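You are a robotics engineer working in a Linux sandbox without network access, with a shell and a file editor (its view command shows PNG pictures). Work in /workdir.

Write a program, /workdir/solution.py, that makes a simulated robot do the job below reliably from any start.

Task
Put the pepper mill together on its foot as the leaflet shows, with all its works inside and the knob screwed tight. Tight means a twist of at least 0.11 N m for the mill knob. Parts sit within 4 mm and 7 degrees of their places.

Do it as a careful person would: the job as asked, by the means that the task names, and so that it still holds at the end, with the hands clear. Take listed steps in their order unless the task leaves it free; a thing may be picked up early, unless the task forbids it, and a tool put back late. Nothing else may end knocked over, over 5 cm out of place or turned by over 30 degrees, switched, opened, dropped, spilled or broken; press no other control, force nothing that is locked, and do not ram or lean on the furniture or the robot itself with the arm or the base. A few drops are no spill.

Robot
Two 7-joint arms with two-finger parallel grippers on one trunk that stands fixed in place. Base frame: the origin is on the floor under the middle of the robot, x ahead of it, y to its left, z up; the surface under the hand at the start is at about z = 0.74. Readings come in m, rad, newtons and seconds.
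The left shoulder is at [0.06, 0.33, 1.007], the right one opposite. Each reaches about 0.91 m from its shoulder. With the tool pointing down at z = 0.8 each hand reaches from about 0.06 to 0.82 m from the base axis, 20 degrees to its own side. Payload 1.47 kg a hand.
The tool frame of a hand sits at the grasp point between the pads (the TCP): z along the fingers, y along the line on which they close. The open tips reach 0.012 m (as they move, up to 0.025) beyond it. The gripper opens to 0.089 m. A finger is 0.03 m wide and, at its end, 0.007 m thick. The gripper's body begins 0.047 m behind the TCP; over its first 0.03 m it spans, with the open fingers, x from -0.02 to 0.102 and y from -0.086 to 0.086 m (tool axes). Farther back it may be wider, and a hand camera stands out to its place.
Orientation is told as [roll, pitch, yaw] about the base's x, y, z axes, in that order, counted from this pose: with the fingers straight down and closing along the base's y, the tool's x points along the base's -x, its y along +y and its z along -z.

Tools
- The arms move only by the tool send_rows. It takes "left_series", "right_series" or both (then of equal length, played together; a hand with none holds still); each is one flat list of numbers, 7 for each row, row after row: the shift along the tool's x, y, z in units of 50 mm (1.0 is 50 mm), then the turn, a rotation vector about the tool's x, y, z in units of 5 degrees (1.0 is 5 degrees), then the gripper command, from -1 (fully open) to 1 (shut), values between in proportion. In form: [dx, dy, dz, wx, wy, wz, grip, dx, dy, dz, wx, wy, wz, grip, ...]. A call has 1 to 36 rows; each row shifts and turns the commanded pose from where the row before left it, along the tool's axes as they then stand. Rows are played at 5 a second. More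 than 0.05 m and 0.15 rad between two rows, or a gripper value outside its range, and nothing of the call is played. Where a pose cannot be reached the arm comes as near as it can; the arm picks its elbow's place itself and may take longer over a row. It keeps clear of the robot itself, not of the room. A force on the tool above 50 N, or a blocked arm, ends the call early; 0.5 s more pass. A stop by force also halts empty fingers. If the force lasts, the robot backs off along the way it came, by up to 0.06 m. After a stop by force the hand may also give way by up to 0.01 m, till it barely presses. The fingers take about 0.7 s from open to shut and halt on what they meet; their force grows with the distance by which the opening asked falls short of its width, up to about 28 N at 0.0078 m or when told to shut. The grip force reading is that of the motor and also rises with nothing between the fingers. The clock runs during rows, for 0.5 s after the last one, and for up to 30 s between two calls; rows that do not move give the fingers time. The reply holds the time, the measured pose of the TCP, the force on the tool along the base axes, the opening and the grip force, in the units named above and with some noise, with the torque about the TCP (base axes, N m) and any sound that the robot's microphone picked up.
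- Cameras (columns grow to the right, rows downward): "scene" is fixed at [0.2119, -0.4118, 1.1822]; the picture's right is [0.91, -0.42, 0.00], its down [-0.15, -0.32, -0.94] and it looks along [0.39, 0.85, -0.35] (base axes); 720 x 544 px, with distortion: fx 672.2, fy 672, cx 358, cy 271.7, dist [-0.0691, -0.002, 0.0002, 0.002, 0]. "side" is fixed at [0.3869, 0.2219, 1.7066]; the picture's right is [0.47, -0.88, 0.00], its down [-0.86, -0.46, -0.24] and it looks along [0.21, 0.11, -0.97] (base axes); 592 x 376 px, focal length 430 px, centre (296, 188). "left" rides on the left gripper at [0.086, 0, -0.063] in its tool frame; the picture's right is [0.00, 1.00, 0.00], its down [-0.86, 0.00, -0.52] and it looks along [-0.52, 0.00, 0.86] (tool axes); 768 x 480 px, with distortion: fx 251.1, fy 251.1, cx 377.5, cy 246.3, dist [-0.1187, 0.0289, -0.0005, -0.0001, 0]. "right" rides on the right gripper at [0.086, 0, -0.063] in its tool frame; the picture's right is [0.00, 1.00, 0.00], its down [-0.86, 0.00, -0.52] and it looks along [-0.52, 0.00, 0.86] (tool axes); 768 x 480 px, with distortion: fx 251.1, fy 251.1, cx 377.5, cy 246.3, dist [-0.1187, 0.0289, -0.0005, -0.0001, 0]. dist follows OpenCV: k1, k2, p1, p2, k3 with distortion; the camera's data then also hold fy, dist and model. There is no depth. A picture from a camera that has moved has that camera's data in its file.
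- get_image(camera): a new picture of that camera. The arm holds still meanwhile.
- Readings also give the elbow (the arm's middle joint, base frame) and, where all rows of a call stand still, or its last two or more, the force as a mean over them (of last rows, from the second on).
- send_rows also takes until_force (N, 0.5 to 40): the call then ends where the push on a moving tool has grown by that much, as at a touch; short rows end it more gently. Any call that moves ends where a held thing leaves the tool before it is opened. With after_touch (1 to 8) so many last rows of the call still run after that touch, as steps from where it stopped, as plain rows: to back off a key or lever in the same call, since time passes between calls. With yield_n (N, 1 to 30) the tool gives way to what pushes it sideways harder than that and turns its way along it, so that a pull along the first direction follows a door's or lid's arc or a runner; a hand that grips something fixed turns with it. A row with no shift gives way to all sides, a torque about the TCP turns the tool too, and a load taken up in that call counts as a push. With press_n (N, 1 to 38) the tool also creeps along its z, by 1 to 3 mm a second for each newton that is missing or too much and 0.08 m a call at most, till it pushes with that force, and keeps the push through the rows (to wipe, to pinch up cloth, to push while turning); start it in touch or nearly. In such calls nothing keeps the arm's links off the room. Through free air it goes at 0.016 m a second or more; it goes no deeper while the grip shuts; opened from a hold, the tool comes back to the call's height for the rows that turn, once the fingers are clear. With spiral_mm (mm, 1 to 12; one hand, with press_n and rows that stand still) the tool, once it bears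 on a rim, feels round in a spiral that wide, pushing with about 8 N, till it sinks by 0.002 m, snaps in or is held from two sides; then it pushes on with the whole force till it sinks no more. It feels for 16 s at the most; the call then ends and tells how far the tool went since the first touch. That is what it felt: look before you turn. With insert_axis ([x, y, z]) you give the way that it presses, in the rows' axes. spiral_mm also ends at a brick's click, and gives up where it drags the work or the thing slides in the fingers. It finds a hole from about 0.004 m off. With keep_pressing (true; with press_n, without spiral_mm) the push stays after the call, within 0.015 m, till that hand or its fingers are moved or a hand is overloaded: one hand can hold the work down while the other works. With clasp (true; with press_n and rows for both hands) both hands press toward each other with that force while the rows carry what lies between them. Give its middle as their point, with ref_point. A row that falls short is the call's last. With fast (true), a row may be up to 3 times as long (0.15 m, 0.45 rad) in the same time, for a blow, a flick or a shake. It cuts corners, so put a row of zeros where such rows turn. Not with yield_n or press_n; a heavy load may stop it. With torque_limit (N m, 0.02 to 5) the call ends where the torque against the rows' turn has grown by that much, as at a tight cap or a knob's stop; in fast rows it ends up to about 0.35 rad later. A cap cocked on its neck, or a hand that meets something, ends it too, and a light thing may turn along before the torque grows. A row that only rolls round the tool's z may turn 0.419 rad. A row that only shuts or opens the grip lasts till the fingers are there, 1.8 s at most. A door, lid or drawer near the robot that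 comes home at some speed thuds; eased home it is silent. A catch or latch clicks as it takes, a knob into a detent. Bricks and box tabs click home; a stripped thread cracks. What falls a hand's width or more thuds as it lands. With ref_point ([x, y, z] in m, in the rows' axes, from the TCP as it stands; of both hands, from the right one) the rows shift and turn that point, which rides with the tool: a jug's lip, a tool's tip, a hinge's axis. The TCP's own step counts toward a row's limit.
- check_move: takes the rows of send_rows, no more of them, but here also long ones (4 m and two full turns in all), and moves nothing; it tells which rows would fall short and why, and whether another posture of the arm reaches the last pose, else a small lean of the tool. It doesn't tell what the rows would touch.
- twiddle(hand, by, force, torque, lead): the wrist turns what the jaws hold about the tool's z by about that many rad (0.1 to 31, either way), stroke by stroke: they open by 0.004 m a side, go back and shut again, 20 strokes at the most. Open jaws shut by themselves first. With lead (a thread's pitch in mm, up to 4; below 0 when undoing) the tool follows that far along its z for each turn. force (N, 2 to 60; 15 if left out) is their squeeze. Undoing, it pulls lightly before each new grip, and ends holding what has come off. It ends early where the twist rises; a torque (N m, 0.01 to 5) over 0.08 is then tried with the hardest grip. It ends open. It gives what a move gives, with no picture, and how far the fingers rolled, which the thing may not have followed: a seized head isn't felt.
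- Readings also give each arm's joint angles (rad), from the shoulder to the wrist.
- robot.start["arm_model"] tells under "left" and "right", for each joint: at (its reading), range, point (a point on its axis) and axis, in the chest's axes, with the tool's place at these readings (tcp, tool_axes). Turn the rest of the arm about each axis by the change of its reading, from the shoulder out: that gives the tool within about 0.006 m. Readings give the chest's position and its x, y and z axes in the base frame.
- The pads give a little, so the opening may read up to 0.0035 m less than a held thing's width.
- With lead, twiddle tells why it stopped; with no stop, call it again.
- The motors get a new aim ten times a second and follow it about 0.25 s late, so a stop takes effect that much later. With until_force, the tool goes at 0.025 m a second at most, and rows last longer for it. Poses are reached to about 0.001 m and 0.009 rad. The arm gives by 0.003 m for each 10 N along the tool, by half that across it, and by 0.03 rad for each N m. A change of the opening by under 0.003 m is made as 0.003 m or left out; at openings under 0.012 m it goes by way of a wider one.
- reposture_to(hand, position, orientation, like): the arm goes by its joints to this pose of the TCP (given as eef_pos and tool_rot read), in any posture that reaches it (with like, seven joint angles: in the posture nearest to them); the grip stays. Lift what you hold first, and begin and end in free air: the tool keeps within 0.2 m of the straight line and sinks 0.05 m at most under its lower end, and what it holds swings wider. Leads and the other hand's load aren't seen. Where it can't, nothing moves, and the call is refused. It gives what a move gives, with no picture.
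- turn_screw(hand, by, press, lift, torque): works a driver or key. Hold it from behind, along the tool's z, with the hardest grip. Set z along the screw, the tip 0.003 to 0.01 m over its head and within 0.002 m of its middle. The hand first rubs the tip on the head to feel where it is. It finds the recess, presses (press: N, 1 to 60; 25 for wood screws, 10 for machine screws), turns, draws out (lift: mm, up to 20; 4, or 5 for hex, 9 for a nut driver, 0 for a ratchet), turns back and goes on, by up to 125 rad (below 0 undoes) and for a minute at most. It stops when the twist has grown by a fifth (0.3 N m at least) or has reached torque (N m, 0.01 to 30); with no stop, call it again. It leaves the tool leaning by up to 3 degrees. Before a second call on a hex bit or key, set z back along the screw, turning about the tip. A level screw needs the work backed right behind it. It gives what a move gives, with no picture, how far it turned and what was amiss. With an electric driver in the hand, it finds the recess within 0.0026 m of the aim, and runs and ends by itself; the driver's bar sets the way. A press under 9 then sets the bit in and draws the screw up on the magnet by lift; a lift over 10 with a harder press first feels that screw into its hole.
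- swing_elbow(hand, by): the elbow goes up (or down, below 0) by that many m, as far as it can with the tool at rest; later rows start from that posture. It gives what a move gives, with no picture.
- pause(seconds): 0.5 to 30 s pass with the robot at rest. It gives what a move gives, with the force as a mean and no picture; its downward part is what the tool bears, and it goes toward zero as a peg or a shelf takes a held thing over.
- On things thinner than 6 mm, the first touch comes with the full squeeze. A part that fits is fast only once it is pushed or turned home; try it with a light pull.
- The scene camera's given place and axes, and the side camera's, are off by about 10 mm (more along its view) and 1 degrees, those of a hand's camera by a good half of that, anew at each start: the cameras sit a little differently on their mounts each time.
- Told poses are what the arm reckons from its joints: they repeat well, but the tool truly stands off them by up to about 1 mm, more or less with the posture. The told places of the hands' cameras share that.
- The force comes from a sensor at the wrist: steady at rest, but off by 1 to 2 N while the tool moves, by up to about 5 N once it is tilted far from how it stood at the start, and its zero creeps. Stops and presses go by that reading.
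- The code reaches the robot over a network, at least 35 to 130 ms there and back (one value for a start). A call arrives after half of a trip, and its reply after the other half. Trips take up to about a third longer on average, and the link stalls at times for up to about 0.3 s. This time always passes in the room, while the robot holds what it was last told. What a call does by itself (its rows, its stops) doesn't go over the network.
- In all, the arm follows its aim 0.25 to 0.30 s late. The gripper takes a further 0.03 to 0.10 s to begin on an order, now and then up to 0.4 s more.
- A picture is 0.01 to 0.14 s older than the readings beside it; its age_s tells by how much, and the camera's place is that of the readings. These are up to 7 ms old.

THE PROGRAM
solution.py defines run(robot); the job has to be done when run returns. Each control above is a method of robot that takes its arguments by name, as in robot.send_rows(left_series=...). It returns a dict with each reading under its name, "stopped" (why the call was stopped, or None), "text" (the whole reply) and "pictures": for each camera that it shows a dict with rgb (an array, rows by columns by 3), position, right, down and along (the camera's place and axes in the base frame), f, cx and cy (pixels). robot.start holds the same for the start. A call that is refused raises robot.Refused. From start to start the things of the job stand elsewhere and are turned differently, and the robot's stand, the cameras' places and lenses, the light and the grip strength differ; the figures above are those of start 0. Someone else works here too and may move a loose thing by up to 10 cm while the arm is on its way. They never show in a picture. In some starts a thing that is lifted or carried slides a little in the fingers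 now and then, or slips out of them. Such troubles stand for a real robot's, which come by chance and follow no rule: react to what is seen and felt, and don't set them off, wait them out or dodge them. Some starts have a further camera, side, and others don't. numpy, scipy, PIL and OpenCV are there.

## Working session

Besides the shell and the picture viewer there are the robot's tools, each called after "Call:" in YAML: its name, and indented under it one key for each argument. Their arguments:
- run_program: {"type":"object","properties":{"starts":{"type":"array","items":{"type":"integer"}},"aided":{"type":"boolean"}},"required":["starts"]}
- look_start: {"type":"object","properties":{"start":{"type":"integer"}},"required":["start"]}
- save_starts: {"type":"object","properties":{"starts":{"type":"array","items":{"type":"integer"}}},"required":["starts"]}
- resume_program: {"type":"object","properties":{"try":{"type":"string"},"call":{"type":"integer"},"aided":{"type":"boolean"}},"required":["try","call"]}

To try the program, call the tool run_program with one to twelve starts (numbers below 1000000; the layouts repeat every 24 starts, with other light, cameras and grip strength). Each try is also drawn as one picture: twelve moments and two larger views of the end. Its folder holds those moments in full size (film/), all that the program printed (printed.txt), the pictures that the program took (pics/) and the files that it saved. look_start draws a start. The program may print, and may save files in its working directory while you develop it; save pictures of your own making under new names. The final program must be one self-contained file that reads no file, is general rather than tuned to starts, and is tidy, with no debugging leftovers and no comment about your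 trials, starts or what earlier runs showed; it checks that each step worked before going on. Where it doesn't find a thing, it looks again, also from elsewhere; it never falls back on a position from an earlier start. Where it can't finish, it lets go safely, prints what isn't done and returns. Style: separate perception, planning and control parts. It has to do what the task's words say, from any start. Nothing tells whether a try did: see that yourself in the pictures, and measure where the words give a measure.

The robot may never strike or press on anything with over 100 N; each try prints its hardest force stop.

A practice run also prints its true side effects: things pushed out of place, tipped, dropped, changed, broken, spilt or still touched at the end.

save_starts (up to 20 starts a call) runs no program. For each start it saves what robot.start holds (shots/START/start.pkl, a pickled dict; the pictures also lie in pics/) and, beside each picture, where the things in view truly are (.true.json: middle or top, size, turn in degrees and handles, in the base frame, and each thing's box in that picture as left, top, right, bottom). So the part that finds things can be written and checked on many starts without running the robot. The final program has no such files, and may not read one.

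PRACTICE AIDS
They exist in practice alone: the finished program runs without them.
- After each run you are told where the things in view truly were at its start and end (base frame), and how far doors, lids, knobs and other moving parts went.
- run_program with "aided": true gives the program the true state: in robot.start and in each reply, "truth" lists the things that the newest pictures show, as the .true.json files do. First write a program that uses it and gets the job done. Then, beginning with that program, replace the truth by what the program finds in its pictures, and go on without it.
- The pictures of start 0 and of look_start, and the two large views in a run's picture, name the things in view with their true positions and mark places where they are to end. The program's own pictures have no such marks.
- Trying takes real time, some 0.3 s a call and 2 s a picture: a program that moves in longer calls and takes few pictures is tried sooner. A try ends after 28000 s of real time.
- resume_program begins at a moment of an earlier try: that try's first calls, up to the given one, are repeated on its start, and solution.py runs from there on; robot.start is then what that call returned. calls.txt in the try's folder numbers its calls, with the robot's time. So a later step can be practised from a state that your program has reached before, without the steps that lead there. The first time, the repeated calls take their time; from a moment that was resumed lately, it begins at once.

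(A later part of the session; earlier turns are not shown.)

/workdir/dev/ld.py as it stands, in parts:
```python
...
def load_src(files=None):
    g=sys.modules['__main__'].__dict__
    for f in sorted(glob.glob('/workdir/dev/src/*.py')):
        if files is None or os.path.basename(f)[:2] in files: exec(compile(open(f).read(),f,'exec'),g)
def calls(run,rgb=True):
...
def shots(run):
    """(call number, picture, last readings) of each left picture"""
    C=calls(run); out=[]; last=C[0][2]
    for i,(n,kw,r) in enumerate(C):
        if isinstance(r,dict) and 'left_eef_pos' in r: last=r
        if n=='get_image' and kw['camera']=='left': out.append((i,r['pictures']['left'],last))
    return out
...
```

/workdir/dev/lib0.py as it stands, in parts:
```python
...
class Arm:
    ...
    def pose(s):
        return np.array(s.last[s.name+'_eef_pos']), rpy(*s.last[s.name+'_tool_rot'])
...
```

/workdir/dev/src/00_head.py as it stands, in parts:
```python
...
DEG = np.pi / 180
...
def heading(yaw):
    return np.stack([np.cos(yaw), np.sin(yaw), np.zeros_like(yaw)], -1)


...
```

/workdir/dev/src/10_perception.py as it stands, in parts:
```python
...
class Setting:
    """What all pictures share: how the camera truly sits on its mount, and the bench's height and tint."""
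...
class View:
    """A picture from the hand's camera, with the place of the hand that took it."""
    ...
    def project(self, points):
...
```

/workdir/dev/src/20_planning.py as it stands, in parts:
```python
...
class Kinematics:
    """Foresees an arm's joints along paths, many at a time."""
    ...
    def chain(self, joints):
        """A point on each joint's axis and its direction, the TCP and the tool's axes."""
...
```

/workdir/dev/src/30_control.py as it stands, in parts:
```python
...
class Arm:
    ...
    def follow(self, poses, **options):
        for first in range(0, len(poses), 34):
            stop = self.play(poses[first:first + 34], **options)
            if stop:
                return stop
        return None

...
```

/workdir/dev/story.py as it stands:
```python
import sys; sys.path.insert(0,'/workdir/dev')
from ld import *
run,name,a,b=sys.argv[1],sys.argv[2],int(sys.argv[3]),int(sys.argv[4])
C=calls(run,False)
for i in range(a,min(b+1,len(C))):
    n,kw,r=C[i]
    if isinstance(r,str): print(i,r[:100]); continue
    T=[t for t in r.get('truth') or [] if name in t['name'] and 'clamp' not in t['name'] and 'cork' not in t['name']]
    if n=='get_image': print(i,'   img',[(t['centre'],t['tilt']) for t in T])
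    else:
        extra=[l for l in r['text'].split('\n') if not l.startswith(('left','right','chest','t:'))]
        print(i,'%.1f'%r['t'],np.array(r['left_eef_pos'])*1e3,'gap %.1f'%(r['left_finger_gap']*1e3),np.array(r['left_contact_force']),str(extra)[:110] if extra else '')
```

```bash
cd /workdir && cat dev/mkresume.py; sed -n '/^\[213\] take/,/^\[221\]/p' runs/025_start118/out.txt; python3 dev/story.py 025_start118 spacer 213 222;  sed -n '/^\[249\] take/,/^\[260\]/p' runs/025_start118/out.txt; python3 dev/story.py 025_start118 spacer 250 258; sed -n '/^\[325\]/,/^\[340\]/p' runs/025_start115/out.txt; python3 dev/story.py 025_start115 head 325 341
```

```text
"""mkresume.py RUN CALL EXP.py : solution.py = present source + the job's state at that call + experiment(job, robot)"""
import sys; sys.path.insert(0,'/workdir/dev')
from replay import *
import base64,zlib
run_,n,exp=sys.argv[1],int(sys.argv[2]),sys.argv[3]
J,V,R=replay(run_,n); s=J.scene
st=dict(mount=s.setting.mount,bench=s.setting.bench,tint=s.setting.tint,fitted=[p.name for p in s.fitted],bodies={p.name:(b.middle,b.axis) for p,b in s.bodies.items()},
  part=J.part and J.part.name,load=J.load and (J.load.middle,J.load.axis),room=(J.room.top,(J.room.fixed==0).sum(2).astype(np.uint8)),
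  arms=[(a.offset,a.pose[4],a.command) for a in (J.hand,J.helper)])
blob=base64.b64encode(zlib.compress(pickle.dumps(st))).decode()
src=''.join(open(f).read() for f in sorted(glob.glob('/workdir/dev/src/*.py')))
src+=f'''
def run(robot):
    import base64,zlib,pickle
    st=pickle.loads(zlib.decompress(base64.b64decode({blob!r}))); PD={{p.name:p for p in PARTS}}
    robot.start=dict(robot.start)
    job=Job(robot); s=job.scene; s.setting.mount,s.setting.bench,s.setting.tint=st['mount'],st['bench'],st['tint']
    s.fitted=[PD[n] for n in st['fitted']]; s.bodies={{PD[n]:Body(s.figure(PD[n]).shape,*b) for n,b in st['bodies'].items()}}
    if st['part']: job.part=PD[st['part']]; job.load=Body(job.part.shape,*st['load'])
    job.room=Room(st['bench'],st['room'][0],st['room'][1]*CELL-1e-9)
    for a,(off,yaw,cmd) in zip((job.hand,job.helper),st['arms']): a.offset,a.pose[4],a.command=off,yaw,cmd; a.read(robot.start,trust=1)
    experiment(job,robot)
'''+open(exp).read()+open('/workdir/dev/rec.py').read()
open('/workdir/solution.py','w').write(src)
[213] take brass spacer
[216]   locate brass spacer [772.5  -1.2] by [ 0.5 -0.2 -0.4] like 0.73
[219]   locate brass spacer [772.5  -1.3] by [-0.  -0.1  0.2] like 0.63
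[221] TROUBLE what is between the fingers is not as wide as the brass spacer
213    img []
214 461.9 [595.5 211.1 960. ] gap 35.5 [ 0.4  0.2 -0.2] 
215 467.7 [768.9   1.6 821.5] gap 35.5 [ 0.6  0.3 -0.4] 
216    img []
217 469.0 [769.7   1.3 821.5] gap 35.5 [ 0.5  0.5 -0.4] 
218 471.8 [770.8   0.8 779.7] gap 35.5 [ 0.6  0.4 -0.4] 
219    img []
220 473.8 [775.1   0.2 782.4] gap 35.5 [ 0.5  0.5 -0.5] ['the left forearm leant on something, up to 20 N']
221 475.0 [775.3   1.5 781.5] gap 0.0 [ 0.5  0.3 -0.1] ['the left forearm leant on something, up to 21 N']
222 475.9 [775.5   1.1 781.5] gap 0.0 [ 0.6  0.1 -0.4] ['the left forearm leant on something, up to 20 N']
[249] take brass spacer
[252]   locate brass spacer [772.5  -1.5] by [ 0.5 -0.7 -0.2] like 0.72
[255]   locate brass spacer [772.6  -1.6] by [ 0.1 -0.2  0.1] like 0.62
[259]   load [14.   1.7 22.8] gap 20.0
[259]   plan (0.5, array([ 605.7,  227.6,  971. ,   37.8, -127.4]), 24)
[261]   locate foot [596.3 212.2] by [ 0.3  0.1 -0. ] like 0.6
[264]   sunk to seat + 13.45 at [597.  211.9]
[265]   pressed [ 597.1  215.4  930.6   38.  -127.5] [ 0.7 -0.8  2.7]
[266]   locate foot [596.1 213.2] by [-0.2  1.   0.2] like 0.55
[269]   locate foot [595.8 212.6] by [-0.3 -0.6 -0. ] like 0.67
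[269]   onshaft brass spacer -0.52 0.49
[269]   plan (0.2, array([ 699.1,  252.3,  829.9,    0. , -131.9]), 11)
[269] take knob
[272]   locate knob [701.4 255.7] by [ 2.3  3.4 -0.3] like 0.43
[275]   locate knob [698.7 252.6] by [-2.6 -3.1  0.1] like 0.52
[279]   load [-0.6  0.4 19.4] gap 21.8
[279]   plan (0.5, array([595.1, 212.9, 969.7,   0.1, -57.4]), 25)
[281]   locate foot [596.1 212.4] by [ 0.3 -0.2 -0.2] like 0.74
[284]   felt left [596.  212.5 942.6   0.1 -57.5] short 5.32 F [0.7 0.  0.5]
[285]   pressed [ 596.1  212.3  942.4    0.  -127.4] [0.3 0.3 2.7]
[286]   pressed [ 596.7  213.1  942.6    0.1 -197.4] [-0.4  0.1  2.3]
[287]   pressed [ 596.3  211.6  942.4    0.2 -267.2] [0.6 1.2 2.7]
[288]   pressed [ 596.5  211.7  942.1    0.3 -337.4] [ 1.4 -0.2  2.8]
[293]   locate foot [596.5 213. ] by [ 0.4  0.6 -0. ] like 0.69
[293]   onshaft knob 5.94 0.42
[293]   plan (0.1, array([ 596.5,  213. , 1003.3,    0. , -267.3]), 13)
[296]   locate foot [596.3 212.7] by [-0.2 -0.3 -0.1] like 0.66
[296]   plan (1.7, array([593.6, 119.8, 809.2, -68. , -91.7]), 38)
[303]   locate foot [596.2 212.7] by [-0.1 -0.  -0. ] like 0.47
[306]   twiddle (False, 17.279) None []
[307]   twiddle (True, 14.818) the twist at the wrist rose to the torque asked for []
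[308]   twiddle (True, 0.017) the twist at the wrist rose to the torque asked for []
[314]   locate foot [596.4 212.3] by [ 0.2 -0.4  0.2] like 0.66
[314]   onshaft knob -0.36 0.47
[314] cpu 25.32 calls 314
250 537.3 [770.7  -2.4 797.8] gap 35.9 [ 0.9  0.6 -0.1] 
251 538.7 [770.    2.2 821.6] gap 35.9 [ 0.8  0.5 -0.3] 
252    img []
253 540.0 [770.9   1.5 821.5] gap 35.9 [ 0.7  0.6 -0.5] 
254 542.8 [770.7   1.1 779.6] gap 35.9 [0.5 0.6 0. ] 
255    img []
256 544.7 [770.5  -0.1 770.2] gap 35.9 [ 0.8  0.7 -0.1] 
257 545.7 [770.5  -0.1 770.2] gap 20.0 [ 0.6  0.6 -0.1] 
258    img []
[325]   LIE head 4 [635. 487. 759.] 180 0.54 truth None None
[325]   plan (10.5, array([621.9, 497.9, 812.4,  40. , -39.7]), 8)
[325] take head
[328]   locate head [635.  487.7] by [0.4 0.3 0.7] like 0.56
[331]   locate head [634.9 487.8] by [-0.   0.1  0. ] like 0.56
[335]   load [-7.2  0.6 17.9] gap 56.3
[335] set_down head
[335]   plan (10.2, array([ 547.8,  477.2,  812.7,  -62. , -117.3]), 30)
[338]   felt left [ 547.9  477.3  781.5  -62.  -117.1] short 2.85 F [-0.4  0.8  1.6]
[354]   standing foot:0.61 head:0.49 acer:0.76 knob:0.41
[354] survey 7 True fitted 7 missing [] [('head', array([578., 531., 758.]), 0, None, None)]
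[354]   plan (0.8, array([ 578. ,  530.6,  827.3,    0. , -293.8]), 20)
[356]   plan (0.8, array([ 578. ,  530.6,  827.3,    0. , -203.8]), 16)
[358]   plan (0.8, array([ 578. ,  530.6,  827.3,    0. , -113.8]), 16)
[360]   plan (0.8, array([578. , 530.6, 827.3,   0. , -23.8]), 16)
[362]   LIE head 4 [578. 530. 759.] 180 0.54 truth None None
[362]   plan (10.4, array([562.8, 536.4, 812.4,  40. , -23.9]), 7)
[362] take head
[365]   locate head [577.5 530.6] by [-0.4  0.8  0.6] like 0.56
[368]   locate head [576.8 530.9] by [-0.7  0.4 -0. ] like 0.64
[372]   load [-7.5  0.3 17.5] gap 56.0
[372] set_down head
[372]   plan (10.4, array([ 547.5,  441.9,  812.8,  -62. , -121.1]), 44)
[376]   felt left [ 547.9  442.5  782.9  -61.9 -121.1] short 4.09 F [-0.5  1.2  1.7]
[392]   standing foot:0.61 head:0.47 acer:0.74 knob:0.39
[392] survey 7 True fitted 7 missing [] [('head', array([579., 491., 758.]), 0, None, None)]
[392]   plan (0.8, array([ 578.9,  491.2,  827.3,    0. , -297.7]), 18)
[394]   plan (0.8, array([ 578.9,  491.2,  827.3,    0. , -207.7]), 16)
[396]   plan (0.8, array([ 578.9,  491.2,  827.3,    0. , -117.7]), 16)
[398]   plan (0.8, array([578.9, 491.2, 827.3,   0. , -27.7]), 16)
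[400]   LIE head 4 [579. 491. 759.] 180 0.56 truth None None
[400]   plan (10.4, array([564.6, 498.9, 812.3,  40. , -27.7]), 7)
[400] take head
[403]   locate head [579.4 491.8] by [0.2 0.6 0.5] like 0.56
[406]   locate head [578.3 492.4] by [-1.1  0.5  0.2] like 0.6
[410]   load [-7.3  0.5 17.3] gap 56.3
[410] set_down head
[410]   plan (10.1, array([537.7, 548.2, 812.5, -62. , -79.2]), 27)
[413]   felt left [538.  548.1 782.4 -62.1 -79.2] short 3.87 F [0.1 1.  1.8]
[429]   standing foot:0.62 head:0.67 acer:0.74 knob:0.37
[429] survey 7 True fitted 7 missing [] [('head', array([526., 607., 758.]), 0, None, None)]
[429]   plan (0.9, array([ 526.2,  607.2,  827.3,    0. , -284.3]), 24)
[431]   plan (0.8, array([ 526.2,  607.2,  827.3,    0. , -194.3]), 16)
[433]   plan (0.8, array([ 526.2,  607.2,  827.3,    0. , -104.3]), 16)
[435]   plan (0.8, array([526.2, 607.2, 827.3,   0. , -14.3]), 16)
[437]   LIE head 4 [528. 605. 758.] 180 0.54 truth None None
[437]   plan (10.5, array([512.2, 609. , 812.1,  40. , -14.6]), 7)
[437] take head
[440]   locate head [528.2 605.5] by [0.  0.6 0.2] like 0.56
[443]   locate head [527.1 605.9] by [-1.2  0.4  0.1] like 0.62
[447]   load [-6.7  0.5 17.5] gap 56.3
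[447] set_down head
[447]   plan (10.5, array([ 534.9,  536.2,  812.1,  -62. , -262.8]), 66)
[451]   felt left [ 535.9  536.5  783.6  -61.9 -262.6] short 5.53 F [ 0.3 -1.7 -0.6]
[468]   standing foot:0.62 head:0.52 acer:0.72 knob:0.39
[468] survey 7 True fitted 7 missing [] [('head', array([544., 480., 758.]), 0, None, None)]
[468]   plan (0.8, array([ 544.4,  480.2,  827.3,    0. , -297.8]), 18)
[470]   plan (0.8, array([ 544.4,  480.2,  827.3,    0. , -207.8]), 16)
[472]   plan (0.8, array([ 544.4,  480.2,  827.3,    0. , -117.8]), 16)
[474]   plan (0.9, array([544.4, 480.2, 827.3,   0. , -27.8]), 16)
[476]   LIE head 4 [545. 481. 758.] 180 0.56 truth None None
[476]   plan (10.5, array([530.3, 488.7, 811.9,  40. , -27.7]), 7)
[476] take head
[479]   locate head [544.9 481.5] by [0.  0.5 0.5] like 0.57
[482]   locate head [544. 482.] by [-0.9  0.5  0.1] like 0.63
[486]   load [-6.9  0.5 16.9] gap 56.3
[486] set_down head
[486]   plan (10.2, array([ 604.5,  446.9,  812. ,  -62. , -213.8]), 38)
[490]   felt left [ 605.   446.3  782.   -62.2 -213.7] short 3.92 F [ 0.1 -0.3  0.4]
[507]   standing foot:0.60 head:0.52 acer:0.71 knob:0.37
[507] survey 7 True fitted 7 missing [] [('head', array([654., 412., 758.]), 0, None, None)]
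[507]   plan (1.1, array([ 653.9,  411.8,  827.3,    0. , -297.2]), 15)
[509]   plan (0.9, array([ 653.9,  411.8,  827.3,    0. , -217.2]), 14)
[511]   plan (1.1, array([ 653.9,  411.8,  827.3,    0. , -127.2]), 16)
[513]   plan (1.2, array([653.9, 411.8, 827.3,   0. , -37.2]), 16)
[515]   LIE head 4 [652. 414. 758.] 180 0.51 truth None None
[515]   plan (10.8, array([639.3, 424.1, 811.8,  40. , -36.9]), 7)
[515] take head
[518]   locate head [653.  414.4] by [0.5 0.2 0.6] like 0.58
[521]   locate head [652.2 415.1] by [-0.8  0.7  0.1] like 0.6
[525]   load [-6.8  0.3 16.3] gap 56.0
[525] set_down head
[525]   plan (10.3, array([ 563. ,  422.8,  811.6,  -62. , -215.5]), 43)
[529]   felt left [ 563.3  423.   781.7  -61.9 -215.6] short 4.05 F [-0.2 -0.1  0.2]
[546]   standing foot:0.60 head:0.53 acer:0.70 knob:0.40
[546] survey 7 True fitted 7 missing [] [('head', array([611., 388., 758.]), 0, None, None)]
[546] TROUBLE the hand cannot get at the head
[562]   standing foot:0.62 head:0.49 acer:0.76 knob:0.35
[562] survey 7 True fitted 7 missing [] [('head', array([611., 386., 758.]), 0, None, None)]
[562]   plan (0.8, array([ 611.5,  385.8,  827.3,    0. , -309.2]), 14)
[564]   plan (0.8, array([ 611.5,  385.8,  827.3,    0. , -219.2]), 16)
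[566]   plan (0.8, array([ 611.5,  385.8,  827.3,    0. , -129.2]), 16)
[568]   plan (0.8, array([611.5, 385.8, 827.3,   0. , -39.2]), 16)
[570]   LIE head 4 [611. 389. 759.] 180 0.55 truth None None
[570]   plan (10.4, array([602.4, 403. , 812.8,  40. , -58.9]), 8)
[570] take head
[573]   locate head [611.3 388.8] by [ 0.4 -0.1  0.2] like 0.55
[576]   locate head [610.9 389.8] by [-0.4  1.   0.1] like 0.57
[580]   load [-7.7  0.3 17.2] gap 56.3
[580] set_down head
[580]   plan (10.3, array([ 541.5,  430.3,  812.8,  -62. , -122.3]), 28)
[583]   felt left [ 541.6  430.   781.   -61.9 -122.3] short 2.14 F [-0.3  1.   1.9]
[599]   standing foot:0.62 head:0.49 acer:0.74 knob:0.40
[599] survey 7 True fitted 7 missing [] [('head', array([576., 477., 758.]), 0, None, None)]
[599]   plan (0.8, array([ 575.6,  477.4,  827.3,    0. , -299. ]), 18)
[601]   plan (0.8, array([ 575.6,  477.4,  827.3,    0. , -209. ]), 16)
[603]   plan (0.8, array([ 575.6,  477.4,  827.3,    0. , -119. ]), 16)
[605]   plan (0.8, array([575.6, 477.4, 827.3,   0. , -29. ]), 16)
[607]   LIE head 4 [576. 477. 759.] 180 0.56 truth None None
[607]   plan (10.4, array([561.9, 484.5, 812.5,  40. , -29.2]), 7)
[607] take head
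[610]   locate head [576.1 477.4] by [-0.2  0.9  0.4] like 0.54
[613]   locate head [575.4 477.7] by [-0.7  0.3  0. ] like 0.62
[617]   load [-6.7  0.5 16.5] gap 56.3
[617] set_down head
[617]   plan (10.2, array([614.8, 536.6, 811.6, -62. , -83.5]), 28)
[620]   felt left [615.3 537.1 781.7 -62.1 -83.4] short 4.07 F [0.  1.  1.4]
[636]   standing foot:0.62 head:0.48 acer:0.71 knob:0.37
[636] survey 7 True fitted 7 missing [] [('head', array([614., 596., 758.]), 0, None, None)]
[636]   plan (0.8, array([ 614.4,  595.7,  827.3,    0. , -289.4]), 23)
[638]   plan (1.1, array([ 614.4,  595.7,  827.3,    0. , -199.4]), 16)
[640]   plan (1.1, array([ 614.4,  595.7,  827.3,    0. , -109.4]), 16)
[642]   plan (1.1, array([614.4, 595.7, 827.3,   0. , -19.4]), 16)
[644]   LIE head 4 [614. 594. 758.] 180 0.54 truth None None
[644]   plan (11.0, array([ 614.2,  577.5,  812.2,   40. , -269.5]), 51)
[644] take head
[648]   locate head [612.6 592.8] by [-1.4 -1.2 -0. ] like 0.65
[651]   locate head [612.7 592.9] by [ 0.1  0.1 -0.1] like 0.71
[655]   load [-6.6  0.6 17.5] gap 56.0
[655] set_down head
[655]   plan (10.4, array([ 540.7,  557.9,  812. ,  -62. , -230.9]), 22)
[658]   felt left [ 540.7  557.8  783.6  -62.2 -230.9] short 5.55 F [ 0.4 -1.  -0.4]
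[675]   standing foot:0.61 head:0.46 acer:0.77 knob:0.41
[675] survey 7 True fitted 7 missing [] [('head', array([576., 511., 758.]), 0, None, None)]
[675]   plan (0.8, array([ 576.4,  511.4,  827.3,    0. , -295.6]), 19)
[677]   plan (0.8, array([ 576.4,  511.4,  827.3,    0. , -205.6]), 16)
[679]   plan (0.8, array([ 576.4,  511.4,  827.3,    0. , -115.6]), 16)
[681]   plan (0.8, array([576.4, 511.4, 827.3,   0. , -25.6]), 16)
[683]   LIE head 4 [576. 511. 759.] 180 0.52 truth None None
[683]   plan (10.4, array([567.1, 525.1, 813.2,  40. , -55.6]), 9)
[683] take head
[686]   locate head [577.  511.7] by [0.6 0.2 1. ] like 0.53
[689]   locate head [576.5 512.9] by [-0.5  1.2  0.2] like 0.62
[693]   load [-7.3  0.7 16.5] gap 56.3
[693] set_down head
[693]   plan (10.0, array([ 649.9,  490.6,  812.1,  -62. , -119.1]), 21)
[696]   felt left [ 650.3  490.9  782.6  -61.9 -118.9] short 4.42 F [-0.1  0.6  2.2]
[712]   standing foot:0.61 head:0.48 acer:0.76 knob:0.37
[712] survey 7 True fitted 7 missing [] [('head', array([685., 539., 758.]), 0, None, None)]
[712]   plan (0.9, array([ 685.5,  539.4,  827.3,    0. , -296.5]), 21)
[714]   plan (0.8, array([ 685.5,  539.4,  827.3,    0. , -206.5]), 16)
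[716]   plan (0.8, array([ 685.5,  539.4,  827.3,    0. , -116.5]), 16)
[718]   plan (0.8, array([685.5, 539.4, 827.3,   0. , -26.5]), 16)
[720]   LIE head 4 [684. 538. 759.] 180 0.56 truth None None
[720]   plan (10.8, array([ 679.2,  522. ,  810.1,  -62. , -106.6]), 18)
[720] take head
[723]   locate head [682.9 536.4] by [-0.9 -1.4  0.1] like 0.73
[726]   locate head [682.8 536.2] by [-0.2 -0.2 -0.1] like 0.69
[730]   load [ 2.4  0.5 17.6] gap 56.3
[730] set_down head
[730]   plan (9.2, array([601.6, 520.9, 812.3,  46. , -56.6]), 21)
[733]   felt left [602.  520.7 785.1  45.9 -56.5] short 6.78 F [ 0.5 -1.1 -0.2]
[749]   standing foot:0.60 head:0.51 acer:0.75 knob:0.38
[749] survey 7 True fitted 7 missing [] [('head', array([637., 470., 758.]), 0, None, None)]
[749]   plan (0.8, array([ 636.7,  470. ,  827.3,    0. , -301.4]), 17)
[751]   plan (0.8, array([ 636.7,  470. ,  827.3,    0. , -211.4]), 16)
[753]   plan (0.8, array([ 636.7,  470. ,  827.3,    0. , -121.4]), 16)
[755]   plan (0.8, array([636.7, 470. , 827.3,   0. , -31.4]), 16)
[757]   LIE head 4 [636. 470. 759.] 180 0.53 truth None None
[757]   plan (10.4, array([628.4, 484.9, 812.9,  40. , -61.3]), 9)
[757] take head
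[760]   locate head [637.  470.6] by [0.7 0.2 0.8] like 0.54
[763]   locate head [636.3 471.9] by [-0.7  1.3  0.2] like 0.62
[767]   load [-6.1  1.1 16.7] gap 56.0
[767] set_down head
[767]   plan (10.0, array([590.2, 524.1, 811.3, -62. , -83.8]), 19)
[770]   felt left [591.  524.2 781.7 -62.  -83.9] short 4.46 F [0.3 0.3 1.4]
[786]   standing foot:0.61 head:0.33 acer:0.73 knob:0.34
[786]   onshaft head -0.59 0.05
[786] survey 7 True fitted 7 missing [] [('head', array([588., 581., 758.]), 180, None, None)]
[786] TROUBLE the hand cannot get at the head
[804]   standing foot:0.61 head:0.32 acer:0.76 knob:0.41
[804]   onshaft head -0.68 0.06
[804] survey 7 True fitted 7 missing [] [('head', array([587., 581., 758.]), 180, None, None)]
[804]   plan (0.8, array([ 587.4,  580.7,  827.1,    0. , -289.6]), 22)
[806]   plan (0.8, array([ 587.4,  580.7,  827.1,    0. , -199.6]), 16)
[808]   plan (0.8, array([ 587.4,  580.7,  827.1,    0. , -109.6]), 16)
[810]   plan (0.8, array([587.4, 580.7, 827.1,   0. , -19.6]), 16)
[812]   LIE head 4 [587. 581. 759.] 180 0.56 truth None None
[812]   plan (10.8, array([ 592.7,  565.2,  812.8,   40. , -249.6]), 47)
[812] take head
[816]   locate head [586.2 579.4] by [-0.6 -1.3 -0.3] like 0.57
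[819]   locate head [586.  579.5] by [-0.2  0.2 -0.1] like 0.63
[823]   load [-6.7  0.6 17. ] gap 56.0
[823] set_down head
[823]   plan (10.0, array([ 578. ,  510.3,  811.9,  -62. , -237. ]), 18)
[826]   felt left [ 577.9  510.   784.7  -61.9 -237.1] short 6.74 F [ 0.2 -1.6 -0.1]
[843]   standing foot:0.58 head:0.49 acer:0.67 knob:0.37
[843] survey 7 True fitted 7 missing [] [('head', array([607., 462., 758.]), 0, None, None)]
[843]   plan (0.8, array([ 607. ,  462.1,  827.3,    0. , -301.4]), 17)
[845]   plan (0.8, array([ 607. ,  462.1,  827.3,    0. , -211.4]), 16)
[847]   plan (0.8, array([ 607. ,  462.1,  827.3,    0. , -121.4]), 16)
[849]   plan (0.9, array([607. , 462.1, 827.3,   0. , -31.4]), 16)
[851]   LIE head 4 [607. 462. 758.] 180 0.53 truth None None
[851]   plan (10.6, array([593.1, 471. , 811.5,  40. , -31.4]), 7)
[851] take head
[854]   locate head [607.3 462.9] by [0.1 0.5 0.6] like 0.56
[857]   locate head [606.7 463.5] by [-0.6  0.6  0.2] like 0.62
[861] TROUBLE what the left hand held has slipped out of it
[881]   standing foot:0.62 head:0.47 acer:0.75 knob:0.36
[881] survey 7 True fitted 7 missing [] [('head', array([628., 449., 758.]), 0, None, None)]
[881]   plan (0.9, array([ 628.4,  449.1,  827.3,    0. , -303.2]), 16)
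[883]   plan (0.9, array([ 628.4,  449.1,  827.3,    0. , -213.2]), 16)
[885]   plan (0.9, array([ 628.4,  449.1,  827.3,    0. , -123.2]), 16)
[887]   plan (0.9, array([628.4, 449.1, 827.3,   0. , -33.2]), 16)
[889]   LIE head 4 [628. 450. 759.] 180 0.57 truth None None
[889]   plan (10.5, array([620.6, 464.5, 812.4,  40. , -63.1]), 9)
[889] take head
[892]   locate head [628.5 449.6] by [ 0.4 -0.2  0.9] like 0.56
[895]   locate head [628.2 450.8] by [-0.3  1.2  0.3] like 0.61
[899]   load [-6.8  0.5 17.6] gap 56.3
[899] set_down head
[899]   plan (10.1, array([ 541.2,  441.7,  812.2,  -62. , -121. ]), 28)
[902]   felt left [ 541.3  442.   782.9  -61.9 -120.9] short 4.67 F [0.  0.5 1.7]
[918]   standing foot:0.62 head:0.51 acer:0.73 knob:0.35
[918] survey 7 True fitted 7 missing [] [('head', array([571., 495., 758.]), 0, None, None)]
[918]   plan (0.8, array([ 570.8,  495.4,  827.3,    0. , -297.1]), 19)
[920]   plan (0.8, array([ 570.8,  495.4,  827.3,    0. , -207.1]), 16)
[922]   plan (0.8, array([ 570.8,  495.4,  827.3,    0. , -117.1]), 16)
[924]   plan (0.8, array([570.8, 495.4, 827.3,   0. , -27.1]), 16)
[926]   LIE head 4 [571. 496. 759.] 180 0.54 truth None None
[926]   plan (10.5, array([562.3, 509.5, 812.5,  40. , -57. ]), 9)
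[926] take head
[929]   locate head [571.2 496.4] by [-0.   0.7  0.8] like 0.53
[932]   locate head [571.  496.6] by [-0.2  0.2 -0. ] like 0.62
[936]   load [-7.1  0.5 17.4] gap 56.3
[936] set_down head
[936]   plan (10.2, array([632.7, 536. , 812.4, -62. , -84.1]), 38)
[937] TROUBLE what the left hand held has slipped out of it
[957]   standing foot:0.62 head:0.85 acer:0.74 knob:0.38
[957] survey 7 True fitted 7 missing [] [('head', array([643., 576., 758.]), 0, None, None)]
[957]   plan (1.0, array([ 642.9,  576.1,  827.3,    0. , -292.1]), 22)
[959]   plan (0.9, array([ 642.9,  576.1,  827.3,    0. , -202.1]), 16)
[961]   plan (0.9, array([ 642.9,  576.1,  827.3,    0. , -112.1]), 16)
[963]   plan (0.9, array([642.9, 576.1, 827.3,   0. , -22.1]), 16)
[965]   LIE head 4 [642. 576. 759.] 0 0.66 truth None None
[965]   plan (0.0, array([642.1, 576. , 844.7,   0. , -32.1]), 2)
[965] take head
[968]   locate head [642.3 576.4] by [0.2 0.4 0.1] like 0.82
[971]   locate head [642.2 576.6] by [-0.   0.2  0.1] like 0.75
[975]   load [0.2 0.5 8.2] gap 56.0
[975]   plan (0.4, array([ 533.7,  213.8,  966.5,   -0.1, -138.8]), 30)
[976] TROUBLE what the left hand held has slipped out of it
[996]   standing foot:0.62 head:0.86 acer:0.75 knob:0.39
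[996] survey 7 True fitted 7 missing [] [('head', array([698., 514., 758.]), 0, None, None)]
[996]   plan (0.9, array([ 697.8,  513.8,  827.3,    0. , -298.9]), 20)
[998]   plan (1.4, array([ 697.8,  513.8,  827.3,    0. , -228.9]), 13)
[1000]   plan (2.3, array([ 697.8,  513.8,  827.3,    0. , -118.9]), 20)
[1002]   plan (0.9, array([697.8, 513.8, 827.3,   0. , -28.9]), 16)
[1004]   LIE head 4 [697. 514. 759.] 0 0.65 truth None None
[1004]   plan (0.1, array([696.9, 514.3, 844.7,   0. , -28.9]), 1)
[1004] take head
[1007]   locate head [697.2 514.6] by [0.4 0.3 0.2] like 0.8
[1010]   locate head [697.1 514.8] by [-0.1  0.3  0.1] like 0.75
[1014]   load [0.3 0.5 8.1] gap 56.0
[1014]   plan (0.4, array([534. , 213. , 966.4,   0.1, -38.8]), 29)
[1016]   locate foot [534.4 215.7] by [ 0.3  2.1 -0.3] like 0.53
[1021]   sunk to seat + 1.05 at [534.5 214.9]
[1022]   locate foot [535.1 215. ] by [ 0.7 -0.6 -0. ] like 0.53
[1025]   locate foot [535.  215.5] by [-0.1  0.4 -0.1] like 0.62
[1025]   onshaft head 2.41 0.58
[1025]   plan (4.3, array([769.7, 255.8, 821.2,  38. , -51.2]), 17)
[1025] take brass spacer
[1028]   locate brass spacer [772.3 253.8] by [0.4 0.9 0. ] like 0.72
[1031]   locate brass spacer [771.7 254.7] by [-0.6  0.8  1.2] like 0.59
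[1035]   load [14.   0.2 22. ] gap 19.9
[1035]   plan (0.6, array([ 546. ,  229.6,  968.8,   38. , -128.6]), 15)
[1037]   locate foot [534.7 214.6] by [-0.3 -0.9  0.8] like 0.54
[1040]   sunk to seat + 15.5 at [534.9 215.3]
[1041]   pressed [ 535.8  217.1  945.3   38.  -128.6] [-0.5 -1.3  2.8]
[1042]   locate foot [534.5 214.3] by [-0.2 -0.3  0.5] like 0.52
[1045]   sunk to seat + 14.7 at [537.1 213.9]
[1046]   pressed [ 538.9  215.7  945.2   38.1 -128.6] [-0.5 -1.7  2.1]
[1047]   locate foot [534.7 214.5] by [0.2 0.2 0.2] like 0.55
[1050]   sunk to seat + 14.52 at [536.4 216. ]
[1051]   pressed [ 536.9  218.9  945.3   38.  -128.5] [-0.3 -0.7  2.6]
[1052]   locate foot [535.1 214.6] by [0.4 0.1 0. ] like 0.55
[1055]   sunk to seat + 14.44 at [534.8 215.8]
[1056]   pressed [ 535.7  218.1  945.3   38.  -128.6] [-0.8 -1.3  2.6]
[1057]   locate foot [535.6 214.6] by [0.5 0.  0.1] like 0.55
[1060]   sunk to seat + 13.61 at [533.5 214.1]
[1061]   pressed [ 535.1  215.7  930.4   38.1 -128.5] [-0.5 -2.9  1.8]
[1062]   locate foot [535.7 215.6] by [0.1 1.  0.1] like 0.5
[1065]   locate foot [535.5 215.5] by [-0.3 -0.1  0. ] like 0.6
[1065]   onshaft brass spacer -0.92 0.51
[1065]   plan (3.0, array([603.1, 164. , 828.7,   0. , -82. ]), 21)
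[1065] take knob
[1068]   locate knob [602.4 164.3] by [-0.7  0.3 -0.2] like 0.52
[1071]   locate knob [602.7 164.3] by [ 0.2 -0.   0.8] like 0.58
[1075]   load [-0.5  0.9 18.8] gap 22.1
[1075]   plan (0.6, array([534.5, 215.3, 969.2,  -0.3, -58.5]), 16)
[1077]   locate foot [535.  215.3] by [-0.4 -0.2  0. ] like 0.59
[1080]   felt left [534.  214.4 942.2  -0.1 -58.2] short 5.19 F [-0.5 -1.2 -0.3]
[1081]   pressed [ 535.6  215.7  942.1    0.  -128.6] [-1.4 -1.   2.8]
[1082]   pressed [ 535.   216.3  942.1   -0.3 -198.8] [-0.9 -0.1  2.2]
[1083]   pressed [ 536.1  214.4  942.     0.  -268.6] [0.3 0.1 2.3]
[1084]   pressed [ 534.4  213.7  941.8   -0.  -338.2] [ 0.7 -0.6  2.3]
[1089]   locate foot [538.4 216. ] by [ 3.4  0.7 -1.4] like 0.67
[1089]   onshaft knob 5.85 0.43
[1089]   plan (0.1, array([ 538.4,  216. , 1002.2,    0. , -268.4]), 13)
[1092]   locate foot [537.6 215.1] by [-0.8 -0.9  0.2] like 0.64
[1092]   plan (1.4, array([540.5, 122.1, 808.4, -68. , -88.2]), 38)
[1099]   locate foot [535.1 215.6] by [-2.4  0.5 -0. ] like 0.48
[1102]   twiddle (False, 20.246) None []
[1103]   twiddle (True, 11.694) the twist at the wrist rose to the torque asked for []
[1104]   twiddle (True, 0.209) the twist at the wrist rose to the torque asked for []
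[1110]   locate foot [535.  215.6] by [-0.1  0.1 -0.1] like 0.66
[1110]   onshaft knob -0.16 0.39
[1110] cpu 229.24 calls 1110
325    img []
326 702.7 [637.  488.7 827.1] gap 72.8 [-0.3  0.5 -0.4] 
327 705.3 [623.1 498.3 812.2] gap 72.8 [-0.6 -0.2 -0.4] 
328    img []
329 706.6 [623.1 498.2 812.2] gap 72.8 [-0.5 -0.1 -0.4] 
330 709.0 [623.2 499.1 777.9] gap 72.8 [-0.4  0.1 -0.4] 
331    img []
332 711.1 [622.6 498.6 768.3] gap 72.8 [-0.3  0.  -0.3] 
333 712.6 [622.5 498.5 768.4] gap 56.3 [-0.5  0.1 -0.3] 
334    img []
335 714.3 [622.1 499.3 797.8] gap 56.3 [-0.4 -0.1 -0.9] 
336 722.0 [548.9 477.  812.2] gap 56.3 [-0.7  1.1  0.9] 
337 724.0 [548.7 477.3 790.4] gap 56.3 [-0.6  1.1  0.8] 
338 726.9 [548.9 477.6 781.4] gap 56.3 [-0.4  0.8  1.6] ["stopped in row 12 (left hand): the force on the tool changed by as much as was asked; the commanded pose now
339 727.9 [548.9 477.6 781.4] gap 72.0 [-0.3  0.9  1.4] 
340 729.7 [548.7 477.3 842.3] gap 72.0 [-0.3  1.   1.3] 
341 735.1 [ 641.5  480.5 1000.2] gap 72.0 [ 0.2  0.4 -0.4] 
```

```bash
cd /workdir && grep -A0 -B1 '^\[213\] take' runs/025_start118/out.txt; grep -B1 '^\[249\] take' runs/025_start118/out.txt; cat > dev/texts.py <<'EOF'
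"""texts.py RUN... : unusual lines in the replies"""
import sys; sys.path.insert(0,'/workdir/dev')
from ld import *
from collections import Counter
for run in sys.argv[1:]:
    for i,(n,kw,r) in enumerate(calls(run,False)):
        if isinstance(r,str): print(run,i,r[:150]); continue
        if n in('start','get_image','twiddle'): continue
        for l in r['text'].split('\n'):
            if l and not l.startswith(('left','right','chest','t:')) and 'as much as was asked' not in l and 'left the tool' not in l and 'press' not in l[:40] and 'crept' not in l: print(run,i,l[:130])
EOF
python3 dev/texts.py $(cd runs; ls -d 02[0-5]_start*) | cut -c1-150 | head -40; cat > /tmp/t.py <<'EOF'
import sys; sys.path.insert(0,'/workdir/dev')
from ld import *
load_src()
C=calls('025_start118',False); K=Kinematics(C[0][2],'left')
for i in (213,214,215,218,220,251,254,256):
    r=C[i][2]
    if 'left_joint angles' not in r: continue
    j=np.array(r['left_joint angles']); p,d,tcp,ax=K.chain(j[None]); yaw=np.arctan2(-ax[0,0,1],ax[0,1,1]); pose=np.r_[tcp[0],np.arctan2(ax[0,:,2]@heading(yaw),-ax[0,2,2]),yaw]
    _,e,arm=K.follow(j,pose[None,None]); S=arm[0,0]
    lv=np.hypot(S[:,0]-0.596,S[:,1]-0.212)
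    g=np.minimum(np.hypot(np.maximum(lv-0.003,0),np.maximum(S[:,2]-0.915,0)),np.hypot(np.maximum(lv-0.028,0),np.maximum(S[:,2]-0.9,0)))-S[:,3]
    print(i,j,np.array(r['left_elbow']),(pose[3:]/DEG).round(),(g*1e3).round())
EOF
python3 /tmp/t.py
```

```text
[213]   plan (1.2, array([770.7,   2.4, 822.4,  38. , -69.9]), 24)
[213] take brass spacer
[249]   plan (2.0, array([770.8,   2.6, 822. ,  38. , -69.9]), 2)
[249] take brass spacer
020_start101 216 heard: thud
020_start102 108 heard: thud
020_start105 42 heard: thud
020_start105 272 heard: thud
021_start105 366 heard: thud, thud, thud
021_start105 372 REFUSED it found no way there; nothing moved
021_start105 393 heard: thud
021_start107 723 heard: thud, thud, thud
021_start107 724 heard: thud, thud, thud
022_start108 28 heard: thud
022_start108 106 heard: thud
022_start108 184 heard: thud
022_start108 319 heard: thud
022_start108 367 heard: thud
022_start109 28 heard: thud
022_start109 202 heard: thud
022_start109 203 heard: thud, thud, thud, thud
022_start109 361 heard: thud
022_start109 741 heard: thud, thud, thud, thud
022_start109 742 heard: thud, thud, thud
024_start112 82 heard: thud
024_start112 287 heard: thud
024_start113 436 heard: thud
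024_start113 476 heard: thud
025_start115 151 heard: thud
025_start115 297 heard: thud
025_start115 937 heard: thud
025_start115 976 heard: thud
025_start118 220 the left forearm leant on something, up to 20 N
025_start118 221 the left forearm leant on something, up to 21 N
025_start118 222 the left forearm leant on something, up to 20 N
025_start118 223 the left forearm leant on something, up to 20 N
025_start118 224 the left forearm leant on something, up to 19 N
214 [ 0.    0.27  0.25  1.72 -0.07  1.15  2.06] [0.19 0.32 1.27] [  0. -77.] [463. 243. 145. 191. 442. 393. 352. 314. 278. 245.]
215 [0.1  1.09 0.43 1.06 0.27 0.66 1.97] [0.34 0.28 1.1 ] [ 38. -70.] [232.  55. 115.  73. 198. 149. 110.  97.  94.  89.]
218 [0.11 1.18 0.42 1.02 0.27 0.62 1.93] [0.35 0.28 1.08] [ 38. -70.] [210.  25. 112.  59. 167. 117.  76.  63.  62.  61.]
220 [0.11 1.18 0.43 1.01 0.28 0.61 1.92] [0.34 0.28 1.07] [ 39. -70.] [208.  26. 114.  60. 165. 115.  74.  62.  62.  61.]
251 [0.16 1.07 0.31 1.05 0.42 0.68 1.9 ] [0.34 0.27 1.1 ] [ 38. -70.] [235.  60. 115.  75. 203. 154. 115. 103. 100.  94.]
254 [0.17 1.16 0.31 1.02 0.43 0.64 1.87] [0.34 0.27 1.08] [ 38. -70.] [214.  29. 112.  60. 173. 123.  82.  70.  69.  66.]
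256 [0.17 1.17 0.31 1.01 0.43 0.63 1.86] [0.34 0.26 1.07] [ 38. -70.] [209.  24. 112.  59. 166. 117.  75.  64.  62.  61.]
```

```bash
cd /workdir && cat > solution.py <<'EOF'
def run(robot):
    import pickle
    out = {}
    for c in ('scene', 'side', 'right'):
        try:
            r = robot.get_image(camera=c); out[c] = r['pictures'][c]
        except robot.Refused: pass
    pickle.dump(out, open('shots.pkl', 'wb'))
EOF
sed -n 219,223p runs/025_start118/calls.txt | cut -c1-100
```

```text
219 471.9 s get_image
220 473.8 s send_rows
221 475.0 s send_rows
222 475.9 s send_rows
223 477.1 s send_rows
```

Call:
resume_program:
  try: "025_start118"
  call: 220

```text
start 118: the program ran to its end; ended at 474 s after 3 calls; force stops 0; side effects: mill foot is still touched; picture: runs/026_start118/film.png
truly, at the start (base frame, m): mill foot middle [0.594, 0.154, 0.827], turned -146.0 degrees; ring burr middle [0.691, 0.109, 0.749], turned -77.0 degrees; mill spring middle [0.749, 0.062, 0.748], turned -8.0 degrees; shaft guide middle [0.581, -0.029, 0.744], turned -17.0 degrees; maple band middle [0.636, 0.482, 0.746], turned 13.0 degrees; mill barrel middle [0.756, 0.134, 0.775], turned 82.0 degrees; mill collar middle [0.527, 0.257, 0.748], turned -31.0 degrees; drive disc middle [0.658, 0.3, 0.744], turned 95.0 degrees; mill head middle [0.744, 0.425, 0.759], turned 92.0 degrees; brass spacer middle [0.771, -0.002, 0.744], turned -111.0 degrees; mill knob middle [0.699, 0.252, 0.75], turned -145.0 degrees; cork collar middle [0.58, -0.118, 0.744], turned -90.0 degrees; clamp knob middle [0.555, -0.21, 0.749], turned -90.0 degrees; rim pad middle [0.73, -0.128, 0.744], turned -90.0 degrees; clamp knob middle [0.555, -0.276, 0.749],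 turned -90.0 degrees; tea light holder middle [0.61, 0.667, 0.749], turned -90.0 degrees
truly, at the end (base frame, m): mill foot middle [0.596, 0.211, 0.827], turned -152.0 degrees; ring burr middle [0.596, 0.211, 0.769], turned -38.0 degrees; mill spring middle [0.595, 0.21, 0.782], turned 48.0 degrees; shaft guide middle [0.596, 0.211, 0.794], turned -52.0 degrees; maple band middle [0.596, 0.212, 0.776], turned -4.0 degrees; mill barrel middle [0.596, 0.212, 0.817], turned 15.0 degrees; mill collar middle [0.595, 0.213, 0.854], turned -36.0 degrees; drive disc middle [0.596, 0.211, 0.866], turned 114.0 degrees; mill head middle [0.596, 0.211, 0.881], turned 51.0 degrees; brass spacer middle [0.771, -0.002, 0.744], turned -111.0 degrees; mill knob middle [0.699, 0.252, 0.75], turned -145.0 degrees; rim pad middle [0.73, -0.128, 0.744], turned -90.0 degrees; cork collar middle [0.58, -0.118, 0.744], turned -90.0 degrees; clamp knob middle [0.555, -0.21, 0.749], turned -90.0 degrees; pepper mill leaflet middle [0.883, 0.292, 0.887], turned -90.0 degrees; clamp ring middle [0.715, -0.323, 0.746], turned -90.0 degrees
truly, parts that move: gift box inner wall turns from 90 (shut) to 0 (open) degrees: 0 at the start, 0 to 0 on the way, 0 at the end; gift box wall top turns from 90 (shut) to 0 (open) degrees: -0 at the start, -0 to -0 on the way, -0 at the end
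```

```bash
cd /workdir && cat > /tmp/t.py <<'EOF'
import sys; sys.path.insert(0,'/workdir/dev')
from ld import *
load_src()
C=calls('025_start118',False); K=Kinematics(C[0][2],'left'); P=pickle.load(open('runs/026_start118/shots.pkl','rb'))
r=C[220][2]; j=np.array(r['left_joint angles']); p,d,tcp,ax=K.chain(j[None]); yaw=np.arctan2(-ax[0,0,1],ax[0,1,1]); pose=np.r_[tcp[0],np.arctan2(ax[0,:,2]@heading(yaw),-ax[0,2,2]),yaw]
S=K.follow(j,pose[None,None])[2][0,0]; print(S*1e3, p[0]*1e3, d[0],sep='\n'); T=[]
for c,pic in P.items():
    if c=='right': continue
    v=View(pic,Setting(),np.zeros(3),np.eye(3),0.05); im=cv2.resize(pic['rgb'][:,:,::-1],None,fx=2,fy=2,interpolation=cv2.INTER_CUBIC)
    for s in S:
        uv=v.project(s[:3])*2; cv2.circle(im,tuple(uv.astype(int)),int(2*s[3]*pic['f']/((s[:3]-v.eye)@v.axes[:,2])),(255,255,0),1)
    uv=(v.project(np.array([0.596,0.212,0.915]))*2).astype(int); cv2.circle(im,tuple(uv),4,(0,0,255),-1)
    im=cv2.copyMakeBorder(im,400,400,400,400,0); T.append(im[uv[1]+50:uv[1]+650,uv[0]+50:uv[0]+750])
cv2.imwrite('/tmp/a.png',np.hstack(T))
EOF
python3 /tmp/t.py
```

```text
[[ 345.58  276.84 1071.67   80.  ]
 [ 648.41  140.04  957.94   58.  ]
 [ 743.23   88.29  898.71   50.  ]
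 [ 695.82  114.17  928.33   55.  ]
 [ 447.45  257.73 1094.56   68.  ]
 [ 492.1   231.57 1064.2    66.  ]
 [ 536.76  205.42 1033.84   58.  ]
 [ 572.18  163.49 1023.25   58.  ]
 [ 608.32  129.62 1006.77   58.  ]
 [ 645.54  107.82  981.48   58.  ]]
[[  60.    330.1  1006.7 ]
 [  60.    330.1  1006.7 ]
 [ 329.59  300.88 1117.75]
 [ 345.15  277.04 1073.69]
 [ 646.4   138.95  957.34]
 [ 646.4   138.95  957.34]
 [ 741.91   87.8   898.71]]
[[ 0.    0.   -1.  ]
 [ 0.11  0.99  0.  ]
 [-0.92  0.1  -0.38]
 [ 0.26  0.89 -0.39]
 [-0.74  0.44  0.51]
 [ 0.07  0.81 -0.59]
 [-0.22  0.59  0.78]]
```

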